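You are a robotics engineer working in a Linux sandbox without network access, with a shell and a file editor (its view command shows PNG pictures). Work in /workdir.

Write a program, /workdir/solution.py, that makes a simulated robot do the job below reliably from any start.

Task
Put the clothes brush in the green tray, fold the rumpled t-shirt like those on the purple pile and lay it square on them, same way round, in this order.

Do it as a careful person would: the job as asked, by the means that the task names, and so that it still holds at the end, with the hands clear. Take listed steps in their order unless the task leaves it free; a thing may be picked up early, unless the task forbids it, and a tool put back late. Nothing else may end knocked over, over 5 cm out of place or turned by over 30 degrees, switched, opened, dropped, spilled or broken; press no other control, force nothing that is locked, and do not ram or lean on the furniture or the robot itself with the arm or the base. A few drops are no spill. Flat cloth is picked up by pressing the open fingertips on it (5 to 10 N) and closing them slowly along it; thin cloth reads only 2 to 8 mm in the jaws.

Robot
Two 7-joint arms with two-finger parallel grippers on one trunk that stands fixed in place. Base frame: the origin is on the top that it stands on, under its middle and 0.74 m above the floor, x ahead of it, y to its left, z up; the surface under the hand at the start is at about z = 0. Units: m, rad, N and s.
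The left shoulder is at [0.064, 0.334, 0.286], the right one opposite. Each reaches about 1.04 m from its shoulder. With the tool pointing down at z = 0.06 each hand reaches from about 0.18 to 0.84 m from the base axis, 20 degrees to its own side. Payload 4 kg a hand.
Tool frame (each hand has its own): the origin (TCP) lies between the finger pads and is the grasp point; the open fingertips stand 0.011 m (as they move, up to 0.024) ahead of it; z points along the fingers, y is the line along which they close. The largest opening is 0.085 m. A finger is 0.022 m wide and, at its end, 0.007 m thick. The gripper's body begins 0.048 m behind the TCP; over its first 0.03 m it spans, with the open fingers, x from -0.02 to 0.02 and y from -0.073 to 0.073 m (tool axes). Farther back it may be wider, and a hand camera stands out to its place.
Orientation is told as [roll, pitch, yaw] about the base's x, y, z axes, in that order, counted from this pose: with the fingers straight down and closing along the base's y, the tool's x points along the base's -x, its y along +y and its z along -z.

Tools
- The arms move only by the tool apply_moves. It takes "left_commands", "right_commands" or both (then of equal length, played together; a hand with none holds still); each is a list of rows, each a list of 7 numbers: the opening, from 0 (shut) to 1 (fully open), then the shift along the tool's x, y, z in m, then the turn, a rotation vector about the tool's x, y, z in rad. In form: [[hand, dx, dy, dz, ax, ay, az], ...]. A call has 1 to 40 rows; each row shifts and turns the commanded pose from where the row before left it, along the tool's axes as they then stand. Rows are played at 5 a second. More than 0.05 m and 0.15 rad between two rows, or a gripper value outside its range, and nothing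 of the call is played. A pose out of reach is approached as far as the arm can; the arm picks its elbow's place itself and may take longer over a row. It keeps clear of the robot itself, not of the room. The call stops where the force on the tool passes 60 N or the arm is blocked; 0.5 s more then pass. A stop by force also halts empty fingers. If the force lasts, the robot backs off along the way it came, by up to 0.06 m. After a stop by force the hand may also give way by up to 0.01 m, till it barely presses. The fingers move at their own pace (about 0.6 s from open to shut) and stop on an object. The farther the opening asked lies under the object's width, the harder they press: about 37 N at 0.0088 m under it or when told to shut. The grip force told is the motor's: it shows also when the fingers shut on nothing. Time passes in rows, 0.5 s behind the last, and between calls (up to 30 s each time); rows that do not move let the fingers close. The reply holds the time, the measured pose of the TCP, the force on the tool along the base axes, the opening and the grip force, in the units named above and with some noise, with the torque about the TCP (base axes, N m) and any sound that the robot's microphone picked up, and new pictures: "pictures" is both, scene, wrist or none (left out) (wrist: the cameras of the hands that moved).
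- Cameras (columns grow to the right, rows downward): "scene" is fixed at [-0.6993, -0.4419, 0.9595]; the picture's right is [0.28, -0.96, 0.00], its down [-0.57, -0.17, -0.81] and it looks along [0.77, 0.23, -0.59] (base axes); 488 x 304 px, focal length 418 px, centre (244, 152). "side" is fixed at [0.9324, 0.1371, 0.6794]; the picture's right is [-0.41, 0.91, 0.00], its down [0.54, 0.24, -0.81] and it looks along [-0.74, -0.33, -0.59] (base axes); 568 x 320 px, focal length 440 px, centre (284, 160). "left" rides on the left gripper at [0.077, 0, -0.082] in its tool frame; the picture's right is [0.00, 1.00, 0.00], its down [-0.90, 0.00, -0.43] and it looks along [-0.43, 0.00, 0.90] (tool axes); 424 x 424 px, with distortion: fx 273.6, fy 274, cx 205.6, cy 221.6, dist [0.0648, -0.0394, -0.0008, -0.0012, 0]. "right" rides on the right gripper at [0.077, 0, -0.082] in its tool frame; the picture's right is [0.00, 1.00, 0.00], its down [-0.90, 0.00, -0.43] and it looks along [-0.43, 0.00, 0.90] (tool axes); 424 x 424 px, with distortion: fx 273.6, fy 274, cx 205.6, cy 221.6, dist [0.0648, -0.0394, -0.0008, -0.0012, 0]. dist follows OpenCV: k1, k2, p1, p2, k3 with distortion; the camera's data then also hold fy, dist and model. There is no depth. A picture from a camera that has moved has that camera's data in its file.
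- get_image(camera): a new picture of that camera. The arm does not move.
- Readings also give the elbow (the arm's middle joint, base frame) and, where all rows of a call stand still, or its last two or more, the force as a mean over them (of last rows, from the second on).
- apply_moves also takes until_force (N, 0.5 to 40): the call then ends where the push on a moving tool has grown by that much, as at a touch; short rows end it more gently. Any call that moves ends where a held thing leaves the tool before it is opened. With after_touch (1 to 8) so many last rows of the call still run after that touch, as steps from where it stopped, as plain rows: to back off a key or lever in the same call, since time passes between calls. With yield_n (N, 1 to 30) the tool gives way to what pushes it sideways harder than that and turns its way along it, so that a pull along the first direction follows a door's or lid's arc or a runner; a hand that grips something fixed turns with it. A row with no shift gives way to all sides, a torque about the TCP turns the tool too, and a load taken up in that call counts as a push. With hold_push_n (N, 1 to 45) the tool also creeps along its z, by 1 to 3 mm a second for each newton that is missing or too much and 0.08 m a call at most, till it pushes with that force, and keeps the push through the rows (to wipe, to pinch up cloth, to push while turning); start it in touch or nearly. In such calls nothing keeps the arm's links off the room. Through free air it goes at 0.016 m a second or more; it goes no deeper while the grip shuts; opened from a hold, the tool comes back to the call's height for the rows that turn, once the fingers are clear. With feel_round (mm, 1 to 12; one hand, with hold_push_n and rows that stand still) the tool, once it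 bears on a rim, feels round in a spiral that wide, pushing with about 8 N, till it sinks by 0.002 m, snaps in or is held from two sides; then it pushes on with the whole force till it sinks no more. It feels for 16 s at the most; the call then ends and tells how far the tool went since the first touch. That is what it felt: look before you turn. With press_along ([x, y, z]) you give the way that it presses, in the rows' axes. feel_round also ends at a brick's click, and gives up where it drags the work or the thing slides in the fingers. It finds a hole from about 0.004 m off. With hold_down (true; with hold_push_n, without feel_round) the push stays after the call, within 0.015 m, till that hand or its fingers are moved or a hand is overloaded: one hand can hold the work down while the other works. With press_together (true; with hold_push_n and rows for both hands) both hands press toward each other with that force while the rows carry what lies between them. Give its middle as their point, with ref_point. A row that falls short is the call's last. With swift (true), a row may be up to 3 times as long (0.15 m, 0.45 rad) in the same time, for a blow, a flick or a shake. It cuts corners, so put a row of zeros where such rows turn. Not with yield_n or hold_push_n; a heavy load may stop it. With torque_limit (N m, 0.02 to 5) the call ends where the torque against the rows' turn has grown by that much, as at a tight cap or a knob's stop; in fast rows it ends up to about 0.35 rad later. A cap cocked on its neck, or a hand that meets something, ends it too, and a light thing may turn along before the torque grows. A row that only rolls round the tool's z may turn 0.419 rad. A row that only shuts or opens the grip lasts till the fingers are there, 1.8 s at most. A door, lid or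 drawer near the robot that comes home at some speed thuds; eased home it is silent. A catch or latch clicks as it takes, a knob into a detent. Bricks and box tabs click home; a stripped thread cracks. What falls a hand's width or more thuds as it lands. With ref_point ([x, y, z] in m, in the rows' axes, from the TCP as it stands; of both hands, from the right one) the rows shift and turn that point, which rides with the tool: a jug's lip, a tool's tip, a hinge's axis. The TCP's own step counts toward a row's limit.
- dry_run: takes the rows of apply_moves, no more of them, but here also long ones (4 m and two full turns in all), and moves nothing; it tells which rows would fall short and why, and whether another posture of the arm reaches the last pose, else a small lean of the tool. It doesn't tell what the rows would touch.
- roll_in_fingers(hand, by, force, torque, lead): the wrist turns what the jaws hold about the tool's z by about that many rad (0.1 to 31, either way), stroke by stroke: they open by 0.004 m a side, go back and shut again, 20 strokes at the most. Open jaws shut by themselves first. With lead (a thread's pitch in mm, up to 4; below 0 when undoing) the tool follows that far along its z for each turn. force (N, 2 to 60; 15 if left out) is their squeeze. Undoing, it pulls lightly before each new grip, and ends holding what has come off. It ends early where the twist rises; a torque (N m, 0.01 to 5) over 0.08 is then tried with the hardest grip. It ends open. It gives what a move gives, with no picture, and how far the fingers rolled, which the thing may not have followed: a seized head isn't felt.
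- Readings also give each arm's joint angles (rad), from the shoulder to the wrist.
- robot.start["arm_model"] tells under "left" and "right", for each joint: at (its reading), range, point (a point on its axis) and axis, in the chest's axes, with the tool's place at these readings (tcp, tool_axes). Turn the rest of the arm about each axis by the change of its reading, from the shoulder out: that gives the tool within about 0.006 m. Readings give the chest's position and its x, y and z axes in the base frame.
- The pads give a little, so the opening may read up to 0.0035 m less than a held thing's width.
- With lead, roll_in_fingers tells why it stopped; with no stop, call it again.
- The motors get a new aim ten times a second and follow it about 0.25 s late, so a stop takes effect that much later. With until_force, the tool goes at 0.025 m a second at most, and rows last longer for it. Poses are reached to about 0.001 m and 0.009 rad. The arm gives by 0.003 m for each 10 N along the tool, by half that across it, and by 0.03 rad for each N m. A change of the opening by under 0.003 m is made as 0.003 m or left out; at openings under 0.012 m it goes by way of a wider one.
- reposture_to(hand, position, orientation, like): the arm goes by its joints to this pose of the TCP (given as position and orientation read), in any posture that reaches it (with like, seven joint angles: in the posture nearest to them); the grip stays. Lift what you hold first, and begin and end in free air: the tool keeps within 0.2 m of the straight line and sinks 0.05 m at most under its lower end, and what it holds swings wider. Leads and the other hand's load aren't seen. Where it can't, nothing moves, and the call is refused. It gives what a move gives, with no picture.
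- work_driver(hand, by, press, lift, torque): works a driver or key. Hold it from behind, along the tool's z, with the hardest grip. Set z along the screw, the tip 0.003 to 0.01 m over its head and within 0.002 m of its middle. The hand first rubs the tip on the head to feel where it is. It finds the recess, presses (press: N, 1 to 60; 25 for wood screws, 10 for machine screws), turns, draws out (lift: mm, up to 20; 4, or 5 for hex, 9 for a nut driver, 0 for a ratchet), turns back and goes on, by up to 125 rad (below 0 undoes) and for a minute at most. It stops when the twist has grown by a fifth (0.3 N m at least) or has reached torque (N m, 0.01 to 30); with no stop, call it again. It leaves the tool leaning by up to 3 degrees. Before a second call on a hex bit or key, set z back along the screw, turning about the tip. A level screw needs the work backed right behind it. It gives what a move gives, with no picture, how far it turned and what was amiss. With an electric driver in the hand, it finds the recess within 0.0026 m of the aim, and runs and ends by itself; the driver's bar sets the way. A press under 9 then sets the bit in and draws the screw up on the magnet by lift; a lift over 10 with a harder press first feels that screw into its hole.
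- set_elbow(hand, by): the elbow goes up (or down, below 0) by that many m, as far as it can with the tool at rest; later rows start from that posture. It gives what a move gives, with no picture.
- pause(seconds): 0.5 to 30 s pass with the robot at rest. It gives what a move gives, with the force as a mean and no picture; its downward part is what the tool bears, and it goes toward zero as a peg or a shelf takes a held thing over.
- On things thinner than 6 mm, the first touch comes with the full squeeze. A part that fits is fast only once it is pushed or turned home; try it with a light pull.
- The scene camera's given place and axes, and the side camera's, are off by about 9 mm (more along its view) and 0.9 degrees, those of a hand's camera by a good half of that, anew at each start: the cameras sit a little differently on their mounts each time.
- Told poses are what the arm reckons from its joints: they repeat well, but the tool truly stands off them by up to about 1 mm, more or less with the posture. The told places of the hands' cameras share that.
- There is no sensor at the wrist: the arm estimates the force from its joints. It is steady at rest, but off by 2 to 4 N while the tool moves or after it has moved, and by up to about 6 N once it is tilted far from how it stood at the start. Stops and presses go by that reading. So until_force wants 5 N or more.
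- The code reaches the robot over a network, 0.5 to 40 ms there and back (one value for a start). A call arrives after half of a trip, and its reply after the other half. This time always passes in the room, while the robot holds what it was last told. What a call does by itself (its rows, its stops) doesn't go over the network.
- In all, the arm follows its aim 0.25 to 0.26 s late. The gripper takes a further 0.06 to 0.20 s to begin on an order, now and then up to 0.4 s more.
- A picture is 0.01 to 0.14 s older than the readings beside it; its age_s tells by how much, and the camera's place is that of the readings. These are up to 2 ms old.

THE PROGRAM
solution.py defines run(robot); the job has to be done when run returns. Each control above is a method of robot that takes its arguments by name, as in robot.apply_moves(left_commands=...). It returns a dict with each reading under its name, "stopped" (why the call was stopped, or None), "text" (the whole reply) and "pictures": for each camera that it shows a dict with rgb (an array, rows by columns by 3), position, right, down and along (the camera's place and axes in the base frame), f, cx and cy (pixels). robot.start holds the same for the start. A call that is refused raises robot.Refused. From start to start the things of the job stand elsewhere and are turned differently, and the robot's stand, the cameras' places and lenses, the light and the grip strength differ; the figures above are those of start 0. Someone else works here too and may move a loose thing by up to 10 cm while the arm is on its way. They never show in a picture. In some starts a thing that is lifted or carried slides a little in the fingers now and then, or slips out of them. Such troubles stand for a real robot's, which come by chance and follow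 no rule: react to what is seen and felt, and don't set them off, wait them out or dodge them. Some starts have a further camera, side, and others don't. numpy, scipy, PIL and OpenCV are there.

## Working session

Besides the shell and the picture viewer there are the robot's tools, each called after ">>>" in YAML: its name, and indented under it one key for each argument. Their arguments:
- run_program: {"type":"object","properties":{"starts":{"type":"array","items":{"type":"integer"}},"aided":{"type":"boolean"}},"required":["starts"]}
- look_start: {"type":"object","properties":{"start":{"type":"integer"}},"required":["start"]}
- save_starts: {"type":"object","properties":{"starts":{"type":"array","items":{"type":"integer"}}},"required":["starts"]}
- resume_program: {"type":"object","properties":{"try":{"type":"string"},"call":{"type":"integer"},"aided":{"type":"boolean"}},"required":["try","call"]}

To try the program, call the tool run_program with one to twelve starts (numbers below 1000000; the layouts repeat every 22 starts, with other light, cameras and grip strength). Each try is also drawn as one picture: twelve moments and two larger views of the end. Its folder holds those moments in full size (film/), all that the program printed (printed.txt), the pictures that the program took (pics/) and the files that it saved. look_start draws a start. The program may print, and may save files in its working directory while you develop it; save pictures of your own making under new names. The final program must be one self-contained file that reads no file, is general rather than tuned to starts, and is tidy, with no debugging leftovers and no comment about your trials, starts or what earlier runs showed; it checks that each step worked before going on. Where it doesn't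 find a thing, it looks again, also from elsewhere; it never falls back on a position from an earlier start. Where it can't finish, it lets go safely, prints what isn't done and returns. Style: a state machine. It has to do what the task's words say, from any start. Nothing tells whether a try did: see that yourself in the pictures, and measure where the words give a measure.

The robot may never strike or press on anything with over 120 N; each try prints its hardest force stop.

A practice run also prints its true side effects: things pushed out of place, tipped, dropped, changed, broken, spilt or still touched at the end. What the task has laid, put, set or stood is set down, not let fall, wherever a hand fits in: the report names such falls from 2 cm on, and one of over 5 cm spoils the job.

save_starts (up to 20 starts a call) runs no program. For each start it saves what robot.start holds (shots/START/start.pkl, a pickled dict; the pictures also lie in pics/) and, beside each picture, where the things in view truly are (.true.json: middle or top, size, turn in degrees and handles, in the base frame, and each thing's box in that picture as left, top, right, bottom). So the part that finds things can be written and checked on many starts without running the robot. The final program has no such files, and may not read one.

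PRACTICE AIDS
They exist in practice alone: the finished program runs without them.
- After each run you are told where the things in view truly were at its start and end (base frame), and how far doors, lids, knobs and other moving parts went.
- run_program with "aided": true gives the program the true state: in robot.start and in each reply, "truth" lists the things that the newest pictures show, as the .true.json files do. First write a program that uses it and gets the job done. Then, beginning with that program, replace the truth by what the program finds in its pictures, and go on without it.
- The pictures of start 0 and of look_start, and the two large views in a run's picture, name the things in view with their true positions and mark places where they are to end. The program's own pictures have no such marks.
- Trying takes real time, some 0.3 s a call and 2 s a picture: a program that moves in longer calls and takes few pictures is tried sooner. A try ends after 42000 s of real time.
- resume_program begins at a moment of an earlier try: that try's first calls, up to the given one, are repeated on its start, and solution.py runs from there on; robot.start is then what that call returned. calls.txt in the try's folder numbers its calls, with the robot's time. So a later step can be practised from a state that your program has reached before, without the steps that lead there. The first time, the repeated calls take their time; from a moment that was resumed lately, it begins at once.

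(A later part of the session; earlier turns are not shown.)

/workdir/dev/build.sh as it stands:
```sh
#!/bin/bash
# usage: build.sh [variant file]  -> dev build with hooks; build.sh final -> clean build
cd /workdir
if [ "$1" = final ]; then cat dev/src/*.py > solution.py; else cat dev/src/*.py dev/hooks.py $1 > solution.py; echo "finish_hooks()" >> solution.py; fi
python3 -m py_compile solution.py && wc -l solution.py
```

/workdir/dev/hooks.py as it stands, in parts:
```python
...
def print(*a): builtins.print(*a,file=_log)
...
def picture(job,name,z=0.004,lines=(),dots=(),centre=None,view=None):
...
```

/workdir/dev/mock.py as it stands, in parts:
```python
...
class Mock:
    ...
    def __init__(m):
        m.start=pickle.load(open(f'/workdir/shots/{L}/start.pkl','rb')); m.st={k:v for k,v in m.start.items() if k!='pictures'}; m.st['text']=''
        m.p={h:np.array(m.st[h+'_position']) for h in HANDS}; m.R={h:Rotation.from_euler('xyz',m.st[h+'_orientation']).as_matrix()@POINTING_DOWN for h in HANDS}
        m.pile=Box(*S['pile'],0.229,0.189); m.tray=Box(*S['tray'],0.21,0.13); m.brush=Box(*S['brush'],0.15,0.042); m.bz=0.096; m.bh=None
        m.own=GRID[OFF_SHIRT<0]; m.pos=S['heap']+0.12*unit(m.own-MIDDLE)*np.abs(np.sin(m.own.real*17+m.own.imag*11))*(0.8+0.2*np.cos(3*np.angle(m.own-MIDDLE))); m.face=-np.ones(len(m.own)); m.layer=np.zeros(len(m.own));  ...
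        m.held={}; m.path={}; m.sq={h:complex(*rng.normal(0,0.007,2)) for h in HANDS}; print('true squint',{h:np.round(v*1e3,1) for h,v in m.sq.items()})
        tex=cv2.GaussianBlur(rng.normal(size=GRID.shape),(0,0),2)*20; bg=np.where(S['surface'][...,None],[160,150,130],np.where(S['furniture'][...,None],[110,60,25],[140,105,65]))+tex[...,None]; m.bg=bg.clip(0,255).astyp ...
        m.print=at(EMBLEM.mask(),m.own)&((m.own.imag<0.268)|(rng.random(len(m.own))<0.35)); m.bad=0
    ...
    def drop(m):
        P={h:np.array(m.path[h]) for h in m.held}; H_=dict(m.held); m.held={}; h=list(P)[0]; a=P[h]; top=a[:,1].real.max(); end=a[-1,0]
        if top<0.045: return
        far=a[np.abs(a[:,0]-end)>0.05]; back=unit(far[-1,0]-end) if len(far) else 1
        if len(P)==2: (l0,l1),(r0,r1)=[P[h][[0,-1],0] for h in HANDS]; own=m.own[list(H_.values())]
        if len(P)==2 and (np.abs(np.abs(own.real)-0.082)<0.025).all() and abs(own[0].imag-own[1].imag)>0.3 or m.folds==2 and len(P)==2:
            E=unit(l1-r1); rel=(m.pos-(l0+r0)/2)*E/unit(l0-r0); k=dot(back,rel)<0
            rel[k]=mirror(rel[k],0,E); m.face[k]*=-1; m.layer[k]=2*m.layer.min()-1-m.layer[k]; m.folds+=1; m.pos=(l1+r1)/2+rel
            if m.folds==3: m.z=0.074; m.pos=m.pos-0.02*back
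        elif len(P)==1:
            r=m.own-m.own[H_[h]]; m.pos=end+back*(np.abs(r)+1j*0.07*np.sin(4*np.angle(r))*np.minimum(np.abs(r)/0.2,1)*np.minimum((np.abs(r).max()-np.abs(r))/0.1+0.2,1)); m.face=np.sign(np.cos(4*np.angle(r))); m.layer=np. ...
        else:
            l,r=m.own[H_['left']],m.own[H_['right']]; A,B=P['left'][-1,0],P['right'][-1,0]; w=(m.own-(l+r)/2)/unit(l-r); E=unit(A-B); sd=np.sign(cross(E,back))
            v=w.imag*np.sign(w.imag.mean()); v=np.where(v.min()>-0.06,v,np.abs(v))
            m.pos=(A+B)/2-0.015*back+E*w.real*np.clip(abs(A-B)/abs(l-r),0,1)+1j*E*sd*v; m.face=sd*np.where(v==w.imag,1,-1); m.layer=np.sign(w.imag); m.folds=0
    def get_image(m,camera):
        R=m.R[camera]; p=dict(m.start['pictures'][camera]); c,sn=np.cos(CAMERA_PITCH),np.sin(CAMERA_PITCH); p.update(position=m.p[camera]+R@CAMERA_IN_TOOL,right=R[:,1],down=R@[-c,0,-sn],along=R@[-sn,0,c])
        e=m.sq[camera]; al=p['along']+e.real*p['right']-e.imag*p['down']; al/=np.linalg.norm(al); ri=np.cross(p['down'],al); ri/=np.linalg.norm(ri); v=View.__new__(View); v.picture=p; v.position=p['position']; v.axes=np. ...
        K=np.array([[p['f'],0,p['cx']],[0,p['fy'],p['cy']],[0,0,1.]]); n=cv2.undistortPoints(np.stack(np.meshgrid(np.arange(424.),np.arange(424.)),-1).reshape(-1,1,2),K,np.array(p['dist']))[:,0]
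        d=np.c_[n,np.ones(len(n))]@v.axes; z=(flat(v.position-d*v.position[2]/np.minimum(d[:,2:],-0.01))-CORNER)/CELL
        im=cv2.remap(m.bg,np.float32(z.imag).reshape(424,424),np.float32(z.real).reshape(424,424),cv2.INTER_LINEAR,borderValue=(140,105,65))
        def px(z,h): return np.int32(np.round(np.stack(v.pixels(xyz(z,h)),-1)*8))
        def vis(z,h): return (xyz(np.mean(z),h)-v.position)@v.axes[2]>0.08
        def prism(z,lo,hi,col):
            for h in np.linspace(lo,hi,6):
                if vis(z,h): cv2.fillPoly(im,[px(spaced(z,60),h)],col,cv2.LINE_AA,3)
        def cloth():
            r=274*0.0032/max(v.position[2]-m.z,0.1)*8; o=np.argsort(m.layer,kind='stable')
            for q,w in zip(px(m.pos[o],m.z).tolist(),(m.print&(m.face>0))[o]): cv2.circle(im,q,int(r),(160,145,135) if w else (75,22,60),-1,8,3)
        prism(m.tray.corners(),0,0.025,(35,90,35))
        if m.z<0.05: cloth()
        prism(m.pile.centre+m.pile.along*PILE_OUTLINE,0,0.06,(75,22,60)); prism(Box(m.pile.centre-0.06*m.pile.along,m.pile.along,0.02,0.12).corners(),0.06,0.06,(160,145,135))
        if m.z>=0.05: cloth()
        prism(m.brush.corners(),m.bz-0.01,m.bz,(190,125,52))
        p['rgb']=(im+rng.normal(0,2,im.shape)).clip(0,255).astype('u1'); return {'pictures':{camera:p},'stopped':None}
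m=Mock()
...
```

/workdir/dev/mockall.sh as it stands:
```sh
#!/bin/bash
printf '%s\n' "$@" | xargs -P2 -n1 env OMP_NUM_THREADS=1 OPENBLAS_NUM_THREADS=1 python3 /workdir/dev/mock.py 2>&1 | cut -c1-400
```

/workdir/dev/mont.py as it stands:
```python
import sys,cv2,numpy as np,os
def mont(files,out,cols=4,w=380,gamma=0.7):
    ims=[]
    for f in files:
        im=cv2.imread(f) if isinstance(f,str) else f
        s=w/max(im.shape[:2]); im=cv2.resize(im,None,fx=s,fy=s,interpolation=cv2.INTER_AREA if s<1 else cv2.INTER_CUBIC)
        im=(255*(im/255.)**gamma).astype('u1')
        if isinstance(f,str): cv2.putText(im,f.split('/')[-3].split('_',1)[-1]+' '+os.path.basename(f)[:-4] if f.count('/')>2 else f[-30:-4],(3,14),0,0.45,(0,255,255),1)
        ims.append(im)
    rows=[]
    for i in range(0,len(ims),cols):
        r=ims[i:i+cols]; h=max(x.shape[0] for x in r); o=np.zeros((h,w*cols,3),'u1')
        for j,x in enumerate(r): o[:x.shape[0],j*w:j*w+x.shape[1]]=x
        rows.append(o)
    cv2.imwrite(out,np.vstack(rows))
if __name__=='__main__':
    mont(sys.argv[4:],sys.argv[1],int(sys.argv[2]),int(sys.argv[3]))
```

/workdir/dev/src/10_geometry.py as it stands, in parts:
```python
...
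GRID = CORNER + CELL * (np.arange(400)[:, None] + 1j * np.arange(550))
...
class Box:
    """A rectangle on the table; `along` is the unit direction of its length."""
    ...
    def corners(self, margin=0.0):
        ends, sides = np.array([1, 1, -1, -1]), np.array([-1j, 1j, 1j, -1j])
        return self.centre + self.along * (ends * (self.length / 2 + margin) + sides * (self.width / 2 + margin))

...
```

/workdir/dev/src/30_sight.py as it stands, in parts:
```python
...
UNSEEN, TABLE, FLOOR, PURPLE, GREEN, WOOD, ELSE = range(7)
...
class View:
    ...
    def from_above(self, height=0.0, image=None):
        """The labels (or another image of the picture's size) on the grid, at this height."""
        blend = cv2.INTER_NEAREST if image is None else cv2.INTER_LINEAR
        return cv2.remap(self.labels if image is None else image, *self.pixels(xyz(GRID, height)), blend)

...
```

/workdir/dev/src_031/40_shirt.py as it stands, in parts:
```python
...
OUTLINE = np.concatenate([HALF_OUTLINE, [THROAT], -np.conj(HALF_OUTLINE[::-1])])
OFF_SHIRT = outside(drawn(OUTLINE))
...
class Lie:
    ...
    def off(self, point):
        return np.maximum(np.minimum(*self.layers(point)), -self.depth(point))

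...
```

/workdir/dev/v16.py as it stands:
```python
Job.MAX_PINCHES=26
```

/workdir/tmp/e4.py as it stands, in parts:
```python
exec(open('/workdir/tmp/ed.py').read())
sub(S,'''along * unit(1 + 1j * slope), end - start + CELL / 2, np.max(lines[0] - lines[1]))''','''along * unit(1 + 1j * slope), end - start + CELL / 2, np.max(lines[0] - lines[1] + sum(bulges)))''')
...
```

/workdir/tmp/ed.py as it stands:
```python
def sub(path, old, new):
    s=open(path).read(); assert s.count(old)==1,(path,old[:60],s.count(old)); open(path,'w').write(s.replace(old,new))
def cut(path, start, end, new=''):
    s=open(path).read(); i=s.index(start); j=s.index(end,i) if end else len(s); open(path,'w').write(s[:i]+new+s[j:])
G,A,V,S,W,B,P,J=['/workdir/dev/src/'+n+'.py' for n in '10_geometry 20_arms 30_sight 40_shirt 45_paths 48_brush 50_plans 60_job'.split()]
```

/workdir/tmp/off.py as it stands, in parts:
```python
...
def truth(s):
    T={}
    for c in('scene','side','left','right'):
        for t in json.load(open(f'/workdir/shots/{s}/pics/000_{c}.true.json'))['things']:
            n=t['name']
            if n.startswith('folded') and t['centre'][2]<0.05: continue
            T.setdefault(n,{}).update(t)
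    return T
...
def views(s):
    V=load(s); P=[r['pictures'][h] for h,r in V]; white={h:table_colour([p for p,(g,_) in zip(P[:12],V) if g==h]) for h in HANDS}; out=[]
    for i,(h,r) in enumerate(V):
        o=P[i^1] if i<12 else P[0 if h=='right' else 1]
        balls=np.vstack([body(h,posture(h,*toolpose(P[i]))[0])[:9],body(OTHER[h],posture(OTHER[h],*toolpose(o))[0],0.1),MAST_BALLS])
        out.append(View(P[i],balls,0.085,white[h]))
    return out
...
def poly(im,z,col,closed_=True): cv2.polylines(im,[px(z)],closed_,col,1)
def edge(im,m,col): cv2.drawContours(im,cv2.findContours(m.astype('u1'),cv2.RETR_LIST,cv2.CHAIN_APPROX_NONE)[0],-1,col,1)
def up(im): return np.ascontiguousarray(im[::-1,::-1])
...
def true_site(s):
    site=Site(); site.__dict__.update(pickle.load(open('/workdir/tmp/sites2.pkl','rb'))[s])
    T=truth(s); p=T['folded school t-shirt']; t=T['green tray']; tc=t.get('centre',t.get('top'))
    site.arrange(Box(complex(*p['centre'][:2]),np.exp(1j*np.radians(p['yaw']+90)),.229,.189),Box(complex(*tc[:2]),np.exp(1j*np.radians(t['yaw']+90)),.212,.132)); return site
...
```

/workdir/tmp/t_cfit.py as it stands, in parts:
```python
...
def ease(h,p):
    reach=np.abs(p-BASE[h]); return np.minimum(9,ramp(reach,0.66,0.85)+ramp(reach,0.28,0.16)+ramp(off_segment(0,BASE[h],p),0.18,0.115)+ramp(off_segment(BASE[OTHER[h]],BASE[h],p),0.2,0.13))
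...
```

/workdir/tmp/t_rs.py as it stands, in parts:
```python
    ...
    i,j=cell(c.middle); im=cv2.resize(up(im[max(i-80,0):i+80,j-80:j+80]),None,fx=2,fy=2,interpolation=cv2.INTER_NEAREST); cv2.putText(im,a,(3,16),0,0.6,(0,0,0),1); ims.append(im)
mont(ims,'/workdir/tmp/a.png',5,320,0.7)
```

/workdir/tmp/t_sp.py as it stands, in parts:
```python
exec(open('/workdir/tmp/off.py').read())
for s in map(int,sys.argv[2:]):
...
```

```bash
cd /workdir; python3 - <<'EOF'
exec(open('/workdir/tmp/ed.py').read())
M='/workdir/dev/mock.py'
sub(M,"m.own=GRID[OFF_SHIRT<0];","m.own=GRID[(OFF_SHIRT<0)&(np.abs(GRID.real)<0.228)];")
sub(M,"m.pos=m.pos-0.02*back","m.pos=m.pos-0.03*back")
sub(M,"Box(m.pile.centre-0.06*m.pile.along","Box(m.pile.centre-0.041*m.pile.along")
EOF
dev/build.sh dev/v16.py; time dev/mockall.sh 0 2 5 6 12 1 14 17; grep -h -E "mount|true squint" tmp/m_start{0,2}/log.txt
```

```text
2086 solution.py
2 t290 bad 0 D0.7 D0.9 O1.5 hesl15.1 F3.5 G0.4 T1.2 | [] Done. neck 0.088 0.003
0 t304 bad 0 D0.6 D0.4 O1.7 hesl8.9 F4.3 G0.3 T2.0 | [] Done. neck 0.087 -0.006
5 t293 bad 0 D0.9 D0.9 O3.6 shsh15.4 F5.2 G0.7 T3.5 | [] Done. neck 0.087 -0.003
6 t325 bad 0 D0.7 D0.7 O2.3 hesl19.9 hehe19.9 F8.2 G0.9 T4.7 | [] Done. neck 0.085 -0.006
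12 t298 bad 5 D0.7 D0.8 O2.5 shsh22.0 hehe19.1 F6.2 G0.7 T2.5 | [] Done. neck 0.090 -0.002
1 t322 bad 0 D1.0 D0.7 O1.5 slsl13.8 hehe11.9 F6.3 G0.9 T2.3 | [] Done. neck 0.086 -0.005
17 t335 bad 0 D1.0 D1.1 O3.2 shsh12.5 hehe11.7 F6.0 G0.5 T4.6 | [] Done. neck 0.085 -0.002
14 t328 bad 0 D0.9 D0.8 O4.7 hesl18.2 hesl15.8 F6.5 G0.9 T2.0 | [] Done. neck 0.089 -0.001
true squint {'left': np.complex128(0.9-0.9j), 'right': np.complex128(4.5+0.7j)}
mount [-0 -0 -0 -1 1 0]
mount [-0 -0 -0 1 4 -0]
true squint {'left': np.complex128(1.3-3.7j), 'right': np.complex128(-2.9-17.1j)}
mount [-0 -0 0 -4 2 -0]
mount [-0 0 0 -17 -3 0]
real	2m43.176s
user	4m55.308s
sys	0m17.227s
```

```bash
cd /workdir; grep -B3 -A2 BAD tmp/m_start12/log.txt | cut -c1-200 | head -40; grep -E "^==|picture" tmp/m_start12/log.txt | tr '\n' ' ' | cut -c1-900
```

```text
   t157.7 +1.3 r0 n4 l [0.460 -0.202 0.055] F[0 0 0] w40.0 dq[-0.0 0.0 0.0] r [0.279 -0.358 0.055] F[0 0 0] w40.0 dq[0.0 0.0 -0.0]  
   t158.8 +1.1 r0 n3 l [0.460 -0.202 0.025] F[0 0 0] w40.0 dq[-0.0 0.0 0.0] r [0.279 -0.358 0.025] F[0 0 0] w40.0 dq[-0.0 0.0 0.0]  
   t160.3 +1.5 r0 n5 l [0.460 -0.202 0.027] F[0 0 0] w5.0 dq[-0.0 0.0 0.0] r [0.279 -0.358 0.027] F[0 0 0] w5.0 dq[-0.0 0.0 0.0]  
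BAD gap 0.007933417
BAD gap 0.008067736
   t162.2 +1.9 r0 n7 swift l [0.457 -0.264 0.457] F[0 0 0] w5.0 dq[-0.0 0.0 0.0] r [0.319 -0.387 0.457] F[0 0 0] w5.0 dq[0.0 0.0 -0.0]  
   t163.3 +1.1 r0 n3 until l [0.480 -0.244 0.457] F[0 0 0] w5.0 dq[-0.0 0.0 0.0] r [0.297 -0.407 0.457] F[0 0 0] w5.0 dq[0.0 0.0 -0.0]  
--
   t214.5 +1.1 r0 n3 l [0.197 -0.269 0.055] F[0 0 0] w40.0 dq[0.0 0.0 0.0] r [0.524 -0.381 0.054] F[0 0 0] w40.0 dq[0.0 0.0 -0.0]  
   t215.6 +1.1 r0 n3 l [0.197 -0.269 0.025] F[0 0 0] w40.0 dq[0.0 0.0 -0.0] r [0.524 -0.381 0.024] F[0 0 0] w40.0 dq[0.0 0.0 -0.0]  
   t217.1 +1.5 r0 n5 l [0.197 -0.269 0.027] F[0 0 0] w5.0 dq[0.0 0.0 -0.0] r [0.524 -0.381 0.026] F[0 0 0] w5.0 dq[0.0 0.0 -0.0]  
BAD pose left [ 0.241 -0.109  0.411] [-1.1   0.6  -0.    0.73 -0.14  2.04 -0.12] 1.68053296921674
BAD pose left [ 0.245 -0.099  0.411] [-1.16  0.59 -0.    0.74 -0.01  2.05 -0.1 ] 1.7793067279245005
BAD pose left [ 0.249 -0.089  0.411] [-1.21  0.57 -0.    0.77  0.11  2.04 -0.09] 1.7156832925955385
   t225.6 +8.5 r0 n40 l [0.434 0.055 0.335] F[0 0 0] w5.0 dq[0.0 0.0 -0.0] r [0.190 -0.201 0.332] F[0 0 0] w5.0 dq[-0.0 0.0 0.0]  
   t227.5 +1.9 r0 n7 l [0.559 -0.070 0.173] F[0 0 0] w5.0 dq[0.0 0.0 -0.0] r [0.312 -0.323 0.172] F[0 0 0] w5.0 dq[-0.0 0.0 0.0]  
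== survey t 0.0 == take_brush t 37.2 == place_brush t 60.60000000000001 == check_brush t 69.60000000000001 == inspect t 73.30000000000001 == make_out t 77.00000000000001 == draw_out t 77.00000000000001 picture 1 draw_out 0.7 == inspect t 94.50000000000001 == make_out t 98.20000000000002 == open_strip t 98.20000000000002 == draw_out t 98.20000000000002 picture 2 draw_out 0.8 == inspect t 115.90000000000002 == make_out t 119.60000000000002 == open_strip t 119.60000000000002 picture 3 open_strip 2.5 == inspect t 142.99999999999997 == make_out t 149.69999999999996 == spread t 149.69999999999996 picture 4 spread_shsh 22.0 == inspect t 171.29999999999995 == make_out t 177.99999999999994 == spread t 177.99999999999994 picture 5 spread_hehe 19.1 == inspect t 199.99999999999991 == fold_first t 206.6999999999999 picture 6 fold_first 6.2 == check_first t 232.8999999999999 == fold_second t 239.59999
```

```bash
cd /workdir; cat tmp/t_sp.py; cat > tmp/t_l3.py <<'EOF'
exec(open('/workdir/tmp/off.py').read())
site=true_site(3); V=views(3)
im=np.zeros(GRID.shape+(3,),'u1')
for v in V[::-1]:
    m=v.from_above()!=UNSEEN; im[m]=v.from_above(0,v.picture['rgb'])[m][:,::-1]
edge(im,site.room>0,(0,255,255)); edge(im,site.surface,(255,0,0)); edge(im,site.ease['left']<1,(0,255,0)); edge(im,site.ease['right']<1,(0,128,255)); poly(im,site.pile.corners(),(255,255,255)); poly(im,site.tray.corners(),(255,255,255))
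poly(im,0.9+0.6j+OUTLINE*-1j,(255,255,255))
cv2.imwrite('/workdir/tmp/a.png',cv2.resize(up(im),None,fx=2.5,fy=2.5)); print(site.pile,site.tray,truth(3))
EOF
python3 tmp/t_l3.py
```

```text
exec(open('/workdir/tmp/off.py').read())
for s in map(int,sys.argv[2:]):
    site=true_site(s); t=time.time(); st=Strategy(site)
    def best(group):
        R=[]
        for hang in group:
            L=st.lays[st.kind(hang)]; c=L.cost+st.outlook[hang]
            if len(c): k=c.argmin(); o=st.spreader(hang)(np.append(OUTLINE,[0,0.3j]))[:,k]; R.append((c[k],hang,o[:-2],L.cost[k],np.degrees(np.angle(o[-1]-o[-2]))))
        return sorted(R,key=lambda r:r[0])
    F,H=best(FOLDS),best(HANGS)
    im=np.where(site.surface[...,None],[200,200,200],[90,140,170]).astype('u1'); im[site.obstacles[0][0]<0]=(30,60,110)
    poly(im,site.pile.centre+site.pile.along*PILE_OUTLINE,(140,30,140)); poly(im,site.tray.corners(),(40,160,40))
    for b in BASE.values(): cv2.circle(im,px(b).tolist(),12,(0,0,0),1)
    poly(im,H[0][2],(255,0,0)); poly(im,F[0][2],(0,0,255))
    im=up(im)[40:320,50:500].copy(); cv2.imwrite('/workdir/tmp/w/sp_%02d.png'%s,im)
    f=lambda R:' '.join('%s%s%+d %.1f(%.1f)@%.0f'%(r[1][0][0][:2],r[1][1][0][:2],r[1][0][1],r[0],r[3],r[4]) for r in R)
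    print(s,'%.0fs'%(time.time()-t),f(F[:3]),'|',f(H[:2]),flush=True)
Box(centre=(0.217+0.092j), along=np.complex128(-0.9205048534524404+0.39073112848927377j), length=0.229, width=0.189) Box(centre=(0.164-0.516j), along=np.complex128(-0.8746197071393959-0.48480962024633695j), length=0.212, width=0.132) {'clothes brush': {'name': 'clothes brush', 'centre': [0.209, 0.086, 0.079], 'size': [0.042, 0.15, 0.034], 'yaw': 78.0, 'tilt': 0, 'foot_top_z': [0.062, 0.096], 'box': [411, 169, 437, 221]}, 'green tray': {'name': 'green tray', 'top': [0.164, -0.516, 0.004], 'size': [0.13, 0.21, 0.025], 'yaw': 119.0, 'centre': [0.164, -0.516, 0.013], 'tilt': 0, 'foot_top_z': [0.0, 0.025], 'box': [134, 183, 211, 263]}, 'small t-shirt': {'name': 'small t-shirt', 'centre': [0.205, -0.221, 0.026], 'corners': [[0.318, -0.253, 0.005], [0.265, -0.14, 0.031], [0.103, -0.134, 0.007], [0.175, -0.332, 0.008]], 'top_z': 0.073, 'own_corners': [[0.187, -0.216, 0.001], [0.223, -0.272, 0.001], [0.247, -0.307, 0.005], [0.136, -0.15, 0.001]], 'lies_open': 0.24, 'neck': [0.21, -0.336, 0.001], 'box': [12, -4, 113, 37]}, 'folded school t-shirt': {'name': 'folded school t-shirt', 'centre': [0.217, 0.092, 0.052], 'size': [0.189, 0.229, 0.021], 'yaw': 67.0, 'tilt': 0, 'foot_top_z': [0.042, 0.062], 'box': [229, -3, 379, 55]}}
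```

View /workdir/tmp/a.png

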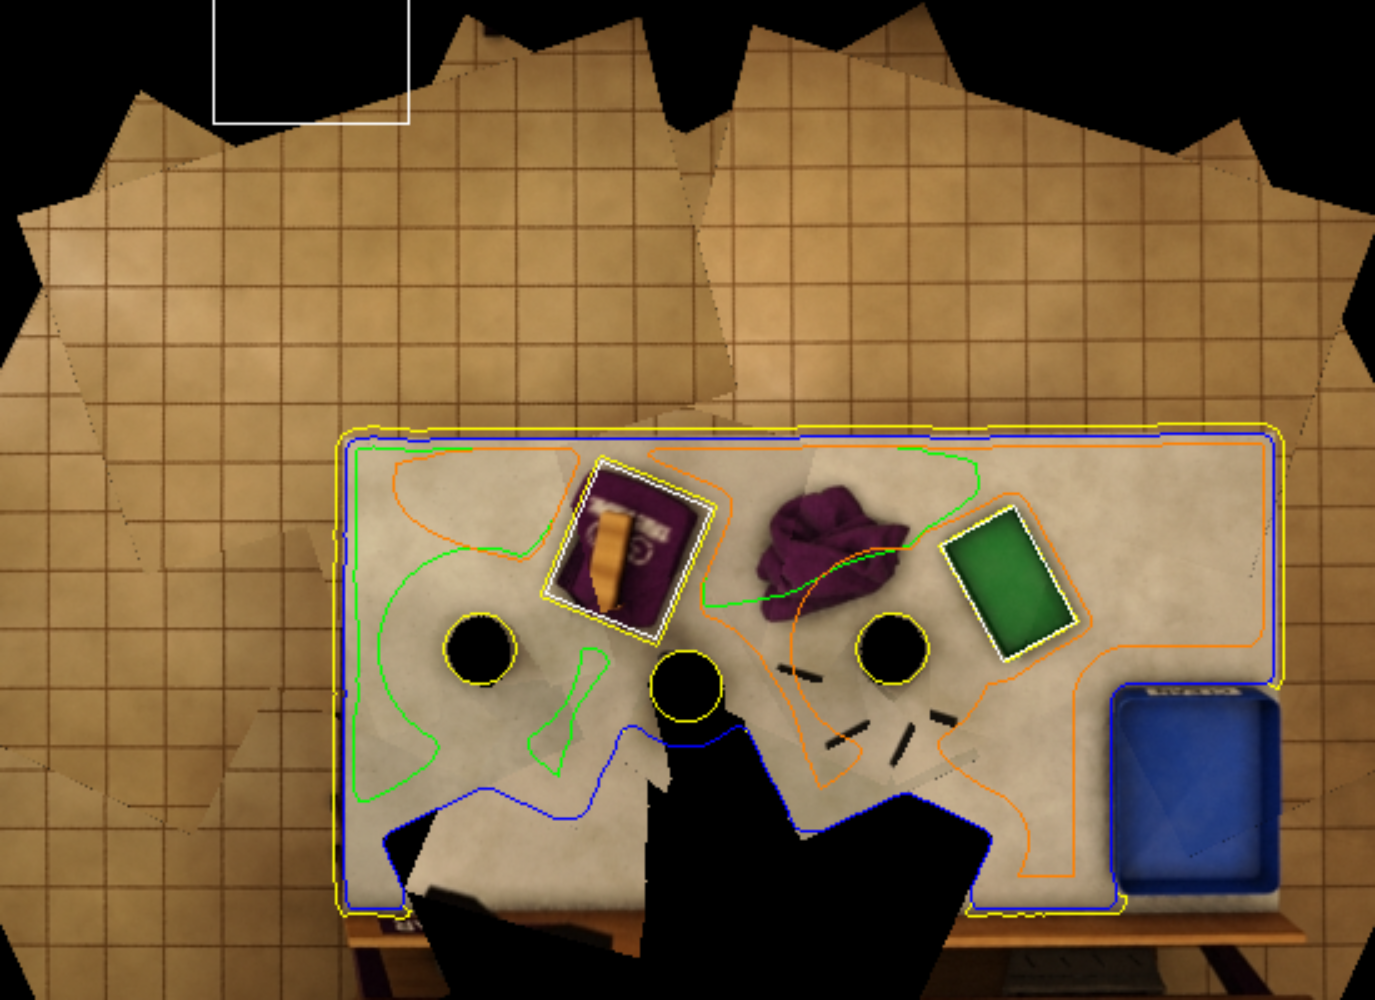

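```bash
cd /workdir; echo "Job.MAX_PINCHES=30" > dev/v16.py; dev/build.sh dev/v16.py; cp -r dev/src dev/src_032
```

```text
2086 solution.py
```

>>> run_program:
  starts: [155,156,158,159,160,161,162,163,164,165,166,175]
  aided: false

```text
start 155: the program ran to its end; ended at 1377 s after 543 calls; force stops 0; side effects: none; picture: runs/032_start155/film.png
truly, at the start (base frame, m): clothes brush middle [0.241, 0.004, 0.079], turned -51.0 degrees; green tray top [0.254, 0.539, 0.004], turned -76.0 degrees; small t-shirt middle [0.262, 0.221, 0.026], its own corners (two of the hem, then the upper outer ends) [[0.278, 0.209, 0.001], [0.262, 0.274, 0.001], [0.251, 0.315, 0.005], [0.305, 0.13, 0.001]], the middle of its top edge [0.296, 0.33, 0.001], 24% lying open; folded school t-shirt middle [0.242, -0.006, 0.052], turned -63.0 degrees; folded school t-shirt middle [0.247, -0.015, 0.031], turned -61.0 degrees; folded school t-shirt middle [0.25, -0.007, 0.01], turned -64.0 degrees; green tray middle [0.254, 0.539, 0.013], turned -76.0 degrees
truly, at the end (base frame, m): clothes brush middle [0.255, 0.538, 0.021], turned -77.0 degrees; green tray top [0.254, 0.539, 0.004], turned -76.0 degrees; small t-shirt middle [0.22, -0.003, 0.076], its own corners (two of the hem, then the upper outer ends) [[0.259, 0.102, 0.068], [0.315, 0.031, 0.066], [0.265, 0.021, 0.067], [0.204, 0.053, 0.096]], the middle of its top edge [0.313, 0.063, 0.064], 27% lying open

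start 156: the program ran to its end; ended at 599 s after 262 calls; force stops 0; side effects: none; picture: runs/032_start156/film.png
truly, at the start (base frame, m): clothes brush middle [0.223, -0.047, 0.079], turned 161.0 degrees; green tray top [0.67, -0.448, 0.004], turned 169.0 degrees; small t-shirt middle [0.483, -0.167, 0.026], its own corners (two of the hem, then the upper outer ends) [[0.465, -0.172, 0.001], [0.525, -0.2, 0.001], [0.564, -0.217, 0.005], [0.386, -0.145, 0.001]], the middle of its top edge [0.549, -0.262, 0.001], 24% lying open; green tray middle [0.67, -0.448, 0.013], turned 169.0 degrees; folded school t-shirt middle [0.218, -0.038, 0.052], turned 149.0 degrees; folded school t-shirt middle [0.212, -0.041, 0.031], turned 150.0 degrees; folded school t-shirt middle [0.215, -0.05, 0.01], turned 147.0 degrees; laundry tray middle [0.665, -0.891, 0.03], turned -135.0 degrees
truly, at the end (base frame, m): clothes brush middle [0.666, -0.447, 0.021], turned -10.0 degrees; green tray top [0.671, -0.449, 0.004], turned 168.0 degrees; small t-shirt middle [0.216, -0.036, 0.076], its own corners (two of the hem, then the upper outer ends) [[0.201, -0.15, 0.065], [0.143, -0.078, 0.081], [0.161, -0.04, 0.096], [0.197, -0.074, 0.067]], the middle of its top edge [0.161, -0.137, 0.062], 27% lying open

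start 158: the program ran to its end; ended at 802 s after 337 calls; force stops 0; side effects: none; picture: runs/032_start158/film.png
truly, at the start (base frame, m): clothes brush middle [0.664, 0.391, 0.079], turned 36.0 degrees; green tray top [0.207, -0.101, 0.004], turned 48.0 degrees; small t-shirt middle [0.432, 0.203, 0.026], its own corners (two of the hem, then the upper outer ends) [[0.429, 0.221, 0.001], [0.394, 0.165, 0.001], [0.372, 0.129, 0.005], [0.467, 0.295, 0.001]], the middle of its top edge [0.33, 0.15, 0.001], 24% lying open; folded school t-shirt middle [0.674, 0.391, 0.052], turned 25.0 degrees; folded school t-shirt middle [0.68, 0.396, 0.031], turned 26.0 degrees; folded school t-shirt middle [0.671, 0.397, 0.01], turned 23.0 degrees; green tray middle [0.207, -0.101, 0.013], turned 48.0 degrees
truly, at the end (base frame, m): clothes brush middle [0.21, -0.099, 0.021], turned -130.0 degrees; green tray top [0.207, -0.101, 0.004], turned 48.0 degrees; small t-shirt middle [0.68, 0.385, 0.076], its own corners (two of the hem, then the upper outer ends) [[0.591, 0.453, 0.064], [0.689, 0.478, 0.07], [0.711, 0.45, 0.094], [0.655, 0.421, 0.067]], the middle of its top edge [0.623, 0.487, 0.064], 27% lying open

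start 159: the program ran to its end; ended at 1564 s after 620 calls; force stops 0; side effects: none; picture: runs/032_start159/film.png
truly, at the start (base frame, m): clothes brush middle [0.542, 0.419, 0.079], turned 54.0 degrees; green tray top [0.203, -0.077, 0.004], turned 10.0 degrees; small t-shirt middle [0.475, 0.169, 0.026], its own corners (two of the hem, then the upper outer ends) [[0.463, 0.184, 0.001], [0.461, 0.117, 0.001], [0.46, 0.075, 0.005], [0.459, 0.267, 0.001]], the middle of its top edge [0.413, 0.072, 0.001], 24% lying open; folded school t-shirt middle [0.551, 0.422, 0.052], turned 42.0 degrees; folded school t-shirt middle [0.555, 0.43, 0.031], turned 43.0 degrees; folded school t-shirt middle [0.549, 0.431, 0.01], turned 40.0 degrees; green tray middle [0.203, -0.077, 0.013], turned 10.0 degrees
truly, at the end (base frame, m): clothes brush middle [0.203, -0.073, 0.021], turned 9.0 degrees; green tray top [0.203, -0.077, 0.004], turned 10.0 degrees; small t-shirt middle [0.544, 0.422, 0.076], its own corners (two of the hem, then the upper outer ends) [[0.465, 0.432, 0.081], [0.523, 0.529, 0.068], [0.503, 0.438, 0.079], [0.506, 0.472, 0.072]], the middle of its top edge [0.475, 0.499, 0.064], 28% lying open

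start 160: the program ran to its end; ended at 1574 s after 618 calls; force stops 0; side effects: none; picture: runs/032_start160/film.png
truly, at the start (base frame, m): clothes brush middle [0.266, -0.056, 0.079], turned 152.0 degrees; green tray top [0.626, -0.45, 0.004], turned 152.0 degrees; small t-shirt middle [0.45, -0.156, 0.026], its own corners (two of the hem, then the upper outer ends) [[0.434, -0.165, 0.001], [0.5, -0.177, 0.001], [0.541, -0.183, 0.005], [0.352, -0.158, 0.001]], the middle of its top edge [0.538, -0.23, 0.001], 24% lying open; green tray middle [0.626, -0.45, 0.013], turned 152.0 degrees; folded school t-shirt middle [0.262, -0.047, 0.052], turned 140.0 degrees; folded school t-shirt middle [0.256, -0.05, 0.031], turned 141.0 degrees; folded school t-shirt middle [0.256, -0.057, 0.01], turned 139.0 degrees
truly, at the end (base frame, m): clothes brush middle [0.625, -0.451, 0.021], turned -27.0 degrees; green tray top [0.626, -0.45, 0.004], turned 152.0 degrees; small t-shirt middle [0.509, -0.293, 0.008], its own corners (two of the hem, then the upper outer ends) [[0.293, -0.37, 0.002], [0.304, -0.385, 0.002], [0.585, -0.216, 0.011], [0.609, -0.266, 0.009]], the middle of its top edge [0.693, -0.221, 0.002], 44% lying open

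start 161: the program ran to its end; ended at 547 s after 232 calls; force stops 0; side effects: none; picture: runs/032_start161/film.png
truly, at the start (base frame, m): clothes brush middle [0.219, -0.055, 0.079], turned 130.0 degrees; green tray top [0.657, -0.485, 0.004], turned 143.0 degrees; small t-shirt middle [0.418, -0.279, 0.026], its own corners (two of the hem, then the upper outer ends) [[0.4, -0.28, 0.001], [0.453, -0.32, 0.001], [0.488, -0.344, 0.005], [0.329, -0.237, 0.001]], the middle of its top edge [0.464, -0.385, 0.001], 24% lying open; folded school t-shirt middle [0.219, -0.045, 0.052], turned 118.0 degrees; folded school t-shirt middle [0.211, -0.038, 0.031], turned 119.0 degrees; folded school t-shirt middle [0.211, -0.047, 0.01], turned 117.0 degrees; green tray middle [0.657, -0.485, 0.013], turned 143.0 degrees
truly, at the end (base frame, m): clothes brush middle [0.655, -0.481, 0.021], turned 143.0 degrees; green tray top [0.657, -0.485, 0.004], turned 143.0 degrees; small t-shirt middle [0.222, -0.036, 0.076], its own corners (two of the hem, then the upper outer ends) [[0.158, -0.107, 0.07], [0.138, -0.05, 0.077], [0.183, -0.039, 0.067], [0.191, -0.097, 0.089]], the middle of its top edge [0.105, -0.064, 0.064], 27% lying open

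start 162: the program ran to its end; ended at 603 s after 247 calls; force stops 0; side effects: none; picture: runs/032_start162/film.png
truly, at the start (base frame, m): clothes brush middle [0.527, 0.424, 0.079], turned 27.0 degrees; green tray top [0.171, -0.115, 0.004], turned 54.0 degrees; small t-shirt middle [0.395, 0.218, 0.026], its own corners (two of the hem, then the upper outer ends) [[0.394, 0.237, 0.001], [0.355, 0.183, 0.001], [0.331, 0.148, 0.005], [0.436, 0.308, 0.001]], the middle of its top edge [0.29, 0.171, 0.001], 24% lying open; folded school t-shirt middle [0.537, 0.422, 0.052], turned 15.0 degrees; folded school t-shirt middle [0.541, 0.423, 0.031], turned 16.0 degrees; folded school t-shirt middle [0.534, 0.427, 0.01], turned 14.0 degrees; green tray middle [0.171, -0.115, 0.013], turned 54.0 degrees
truly, at the end (base frame, m): clothes brush middle [0.173, -0.111, 0.021], turned -125.0 degrees; green tray top [0.171, -0.115, 0.004], turned 54.0 degrees; small t-shirt middle [0.547, 0.418, 0.076], its own corners (two of the hem, then the upper outer ends) [[0.491, 0.509, 0.064], [0.6, 0.523, 0.073], [0.596, 0.464, 0.094], [0.524, 0.452, 0.068]], the middle of its top edge [0.528, 0.528, 0.065], 27% lying open

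start 163: the program ran to its end; ended at 1005 s after 401 calls; force stops 0; side effects: none; picture: runs/032_start163/film.png
truly, at the start (base frame, m): clothes brush middle [0.57, 0.369, 0.079], turned 64.0 degrees; green tray top [0.219, -0.15, 0.004], turned 42.0 degrees; small t-shirt middle [0.418, 0.246, 0.026], its own corners (two of the hem, then the upper outer ends) [[0.413, 0.264, 0.001], [0.388, 0.202, 0.001], [0.373, 0.163, 0.005], [0.434, 0.343, 0.001]], the middle of its top edge [0.328, 0.175, 0.001], 24% lying open; folded school t-shirt middle [0.579, 0.373, 0.052], turned 52.0 degrees; folded school t-shirt middle [0.575, 0.378, 0.031], turned 53.0 degrees; folded school t-shirt middle [0.568, 0.378, 0.01], turned 50.0 degrees; green tray middle [0.219, -0.15, 0.013], turned 42.0 degrees
truly, at the end (base frame, m): clothes brush middle [0.221, -0.149, 0.021], turned 41.0 degrees; green tray top [0.219, -0.15, 0.004], turned 42.0 degrees; small t-shirt middle [0.578, 0.375, 0.078], its own corners (two of the hem, then the upper outer ends) [[0.495, 0.368, 0.078], [0.554, 0.463, 0.077], [0.558, 0.434, 0.09], [0.543, 0.407, 0.083]], the middle of its top edge [0.494, 0.449, 0.062], 26% lying open

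start 164: the program ran to its end; ended at 935 s after 373 calls; force stops 0; side effects: none; picture: runs/032_start164/film.png
truly, at the start (base frame, m): clothes brush middle [0.185, -0.535, 0.079], turned -64.0 degrees; green tray top [0.238, 0.073, 0.004], turned -50.0 degrees; small t-shirt middle [0.182, -0.176, 0.026], its own corners (two of the hem, then the upper outer ends) [[0.199, -0.182, 0.001], [0.164, -0.125, 0.001], [0.142, -0.09, 0.005], [0.249, -0.248, 0.001]], the middle of its top edge [0.179, -0.061, 0.001], 24% lying open; folded school t-shirt middle [0.183, -0.544, 0.052], turned -76.0 degrees; folded school t-shirt middle [0.189, -0.547, 0.031], turned -75.0 degrees; folded school t-shirt middle [0.193, -0.538, 0.01], turned -78.0 degrees; green tray middle [0.238, 0.073, 0.013], turned -50.0 degrees
truly, at the end (base frame, m): clothes brush middle [0.239, 0.075, 0.021], turned -50.0 degrees; green tray top [0.238, 0.073, 0.004], turned -50.0 degrees; small t-shirt middle [0.163, -0.539, 0.077], its own corners (two of the hem, then the upper outer ends) [[0.227, -0.456, 0.065], [0.273, -0.534, 0.073], [0.192, -0.58, 0.096], [0.205, -0.521, 0.067]], the middle of its top edge [0.263, -0.494, 0.064], 26% lying open; folded school t-shirt middle [0.183, -0.544, 0.052], turned -76.0 degrees; folded school t-shirt middle [0.189, -0.547, 0.031], turned -75.0 degrees

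start 165: the program ran to its end; ended at 682 s after 285 calls; force stops 0; side effects: none; picture: runs/032_start165/film.png
truly, at the start (base frame, m): clothes brush middle [0.249, -0.117, 0.079], turned 130.0 degrees; green tray top [0.722, -0.532, 0.004], turned 146.0 degrees; small t-shirt middle [0.494, -0.289, 0.026], its own corners (two of the hem, then the upper outer ends) [[0.477, -0.297, 0.001], [0.542, -0.314, 0.001], [0.583, -0.323, 0.005], [0.395, -0.284, 0.001]], the middle of its top edge [0.576, -0.37, 0.001], 24% lying open; folded school t-shirt middle [0.249, -0.107, 0.052], turned 119.0 degrees; folded school t-shirt middle [0.241, -0.1, 0.031], turned 120.0 degrees; folded school t-shirt middle [0.24, -0.109, 0.01], turned 117.0 degrees
truly, at the end (base frame, m): clothes brush middle [0.721, -0.532, 0.021], turned -34.0 degrees; green tray top [0.722, -0.532, 0.004], turned 146.0 degrees; small t-shirt middle [0.256, -0.091, 0.076], its own corners (two of the hem, then the upper outer ends) [[0.19, -0.162, 0.068], [0.163, -0.065, 0.069], [0.218, -0.1, 0.067], [0.223, -0.154, 0.09]], the middle of its top edge [0.145, -0.127, 0.064], 27% lying open

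start 166: the program ran to its end; ended at 1500 s after 612 calls; force stops 0; side effects: none; picture: runs/032_start166/film.png
truly, at the start (base frame, m): clothes brush middle [0.269, -0.048, 0.079], turned 120.0 degrees; green tray top [0.628, -0.447, 0.004], turned 127.0 degrees; small t-shirt middle [0.49, -0.291, 0.026], its own corners (two of the hem, then the upper outer ends) [[0.478, -0.306, 0.001], [0.544, -0.293, 0.001], [0.585, -0.285, 0.005], [0.398, -0.328, 0.001]], the middle of its top edge [0.598, -0.33, 0.001], 24% lying open; folded school t-shirt middle [0.271, -0.038, 0.052], turned 108.0 degrees; folded school t-shirt middle [0.27, -0.034, 0.031], turned 109.0 degrees; folded school t-shirt middle [0.266, -0.041, 0.01], turned 107.0 degrees; green tray middle [0.628, -0.447, 0.013], turned 127.0 degrees
truly, at the end (base frame, m): clothes brush middle [0.644, -0.444, 0.021], turned 125.0 degrees; green tray top [0.643, -0.44, 0.004], turned 124.0 degrees; small t-shirt middle [0.39, -0.293, 0.011], its own corners (two of the hem, then the upper outer ends) [[0.44, -0.204, 0.002], [0.39, -0.261, 0.023], [0.225, -0.159, 0.017], [0.517, -0.482, 0.016]], the middle of its top edge [0.289, -0.376, 0.004], 50% lying open

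start 175: the program ran to its end; ended at 464 s after 206 calls; force stops 0; side effects: none; picture: runs/032_start175/film.png
truly, at the start (base frame, m): clothes brush middle [0.506, 0.49, 0.079], turned 63.0 degrees; green tray top [0.136, -0.151, 0.004], turned 66.0 degrees; small t-shirt middle [0.375, 0.237, 0.026], its own corners (two of the hem, then the upper outer ends) [[0.367, 0.254, 0.001], [0.351, 0.19, 0.001], [0.342, 0.148, 0.005], [0.379, 0.336, 0.001]], the middle of its top edge [0.295, 0.155, 0.001], 24% lying open; folded school t-shirt middle [0.514, 0.494, 0.052], turned 51.0 degrees; folded school t-shirt middle [0.511, 0.499, 0.031], turned 52.0 degrees; folded school t-shirt middle [0.504, 0.499, 0.01], turned 50.0 degrees
truly, at the end (base frame, m): clothes brush middle [0.135, -0.148, 0.021], turned 65.0 degrees; green tray top [0.136, -0.151, 0.004], turned 66.0 degrees; small t-shirt middle [0.518, 0.499, 0.077], its own corners (two of the hem, then the upper outer ends) [[0.439, 0.545, 0.065], [0.49, 0.59, 0.072], [0.498, 0.507, 0.091], [0.475, 0.543, 0.067]], the middle of its top edge [0.431, 0.574, 0.062], 27% lying open
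```

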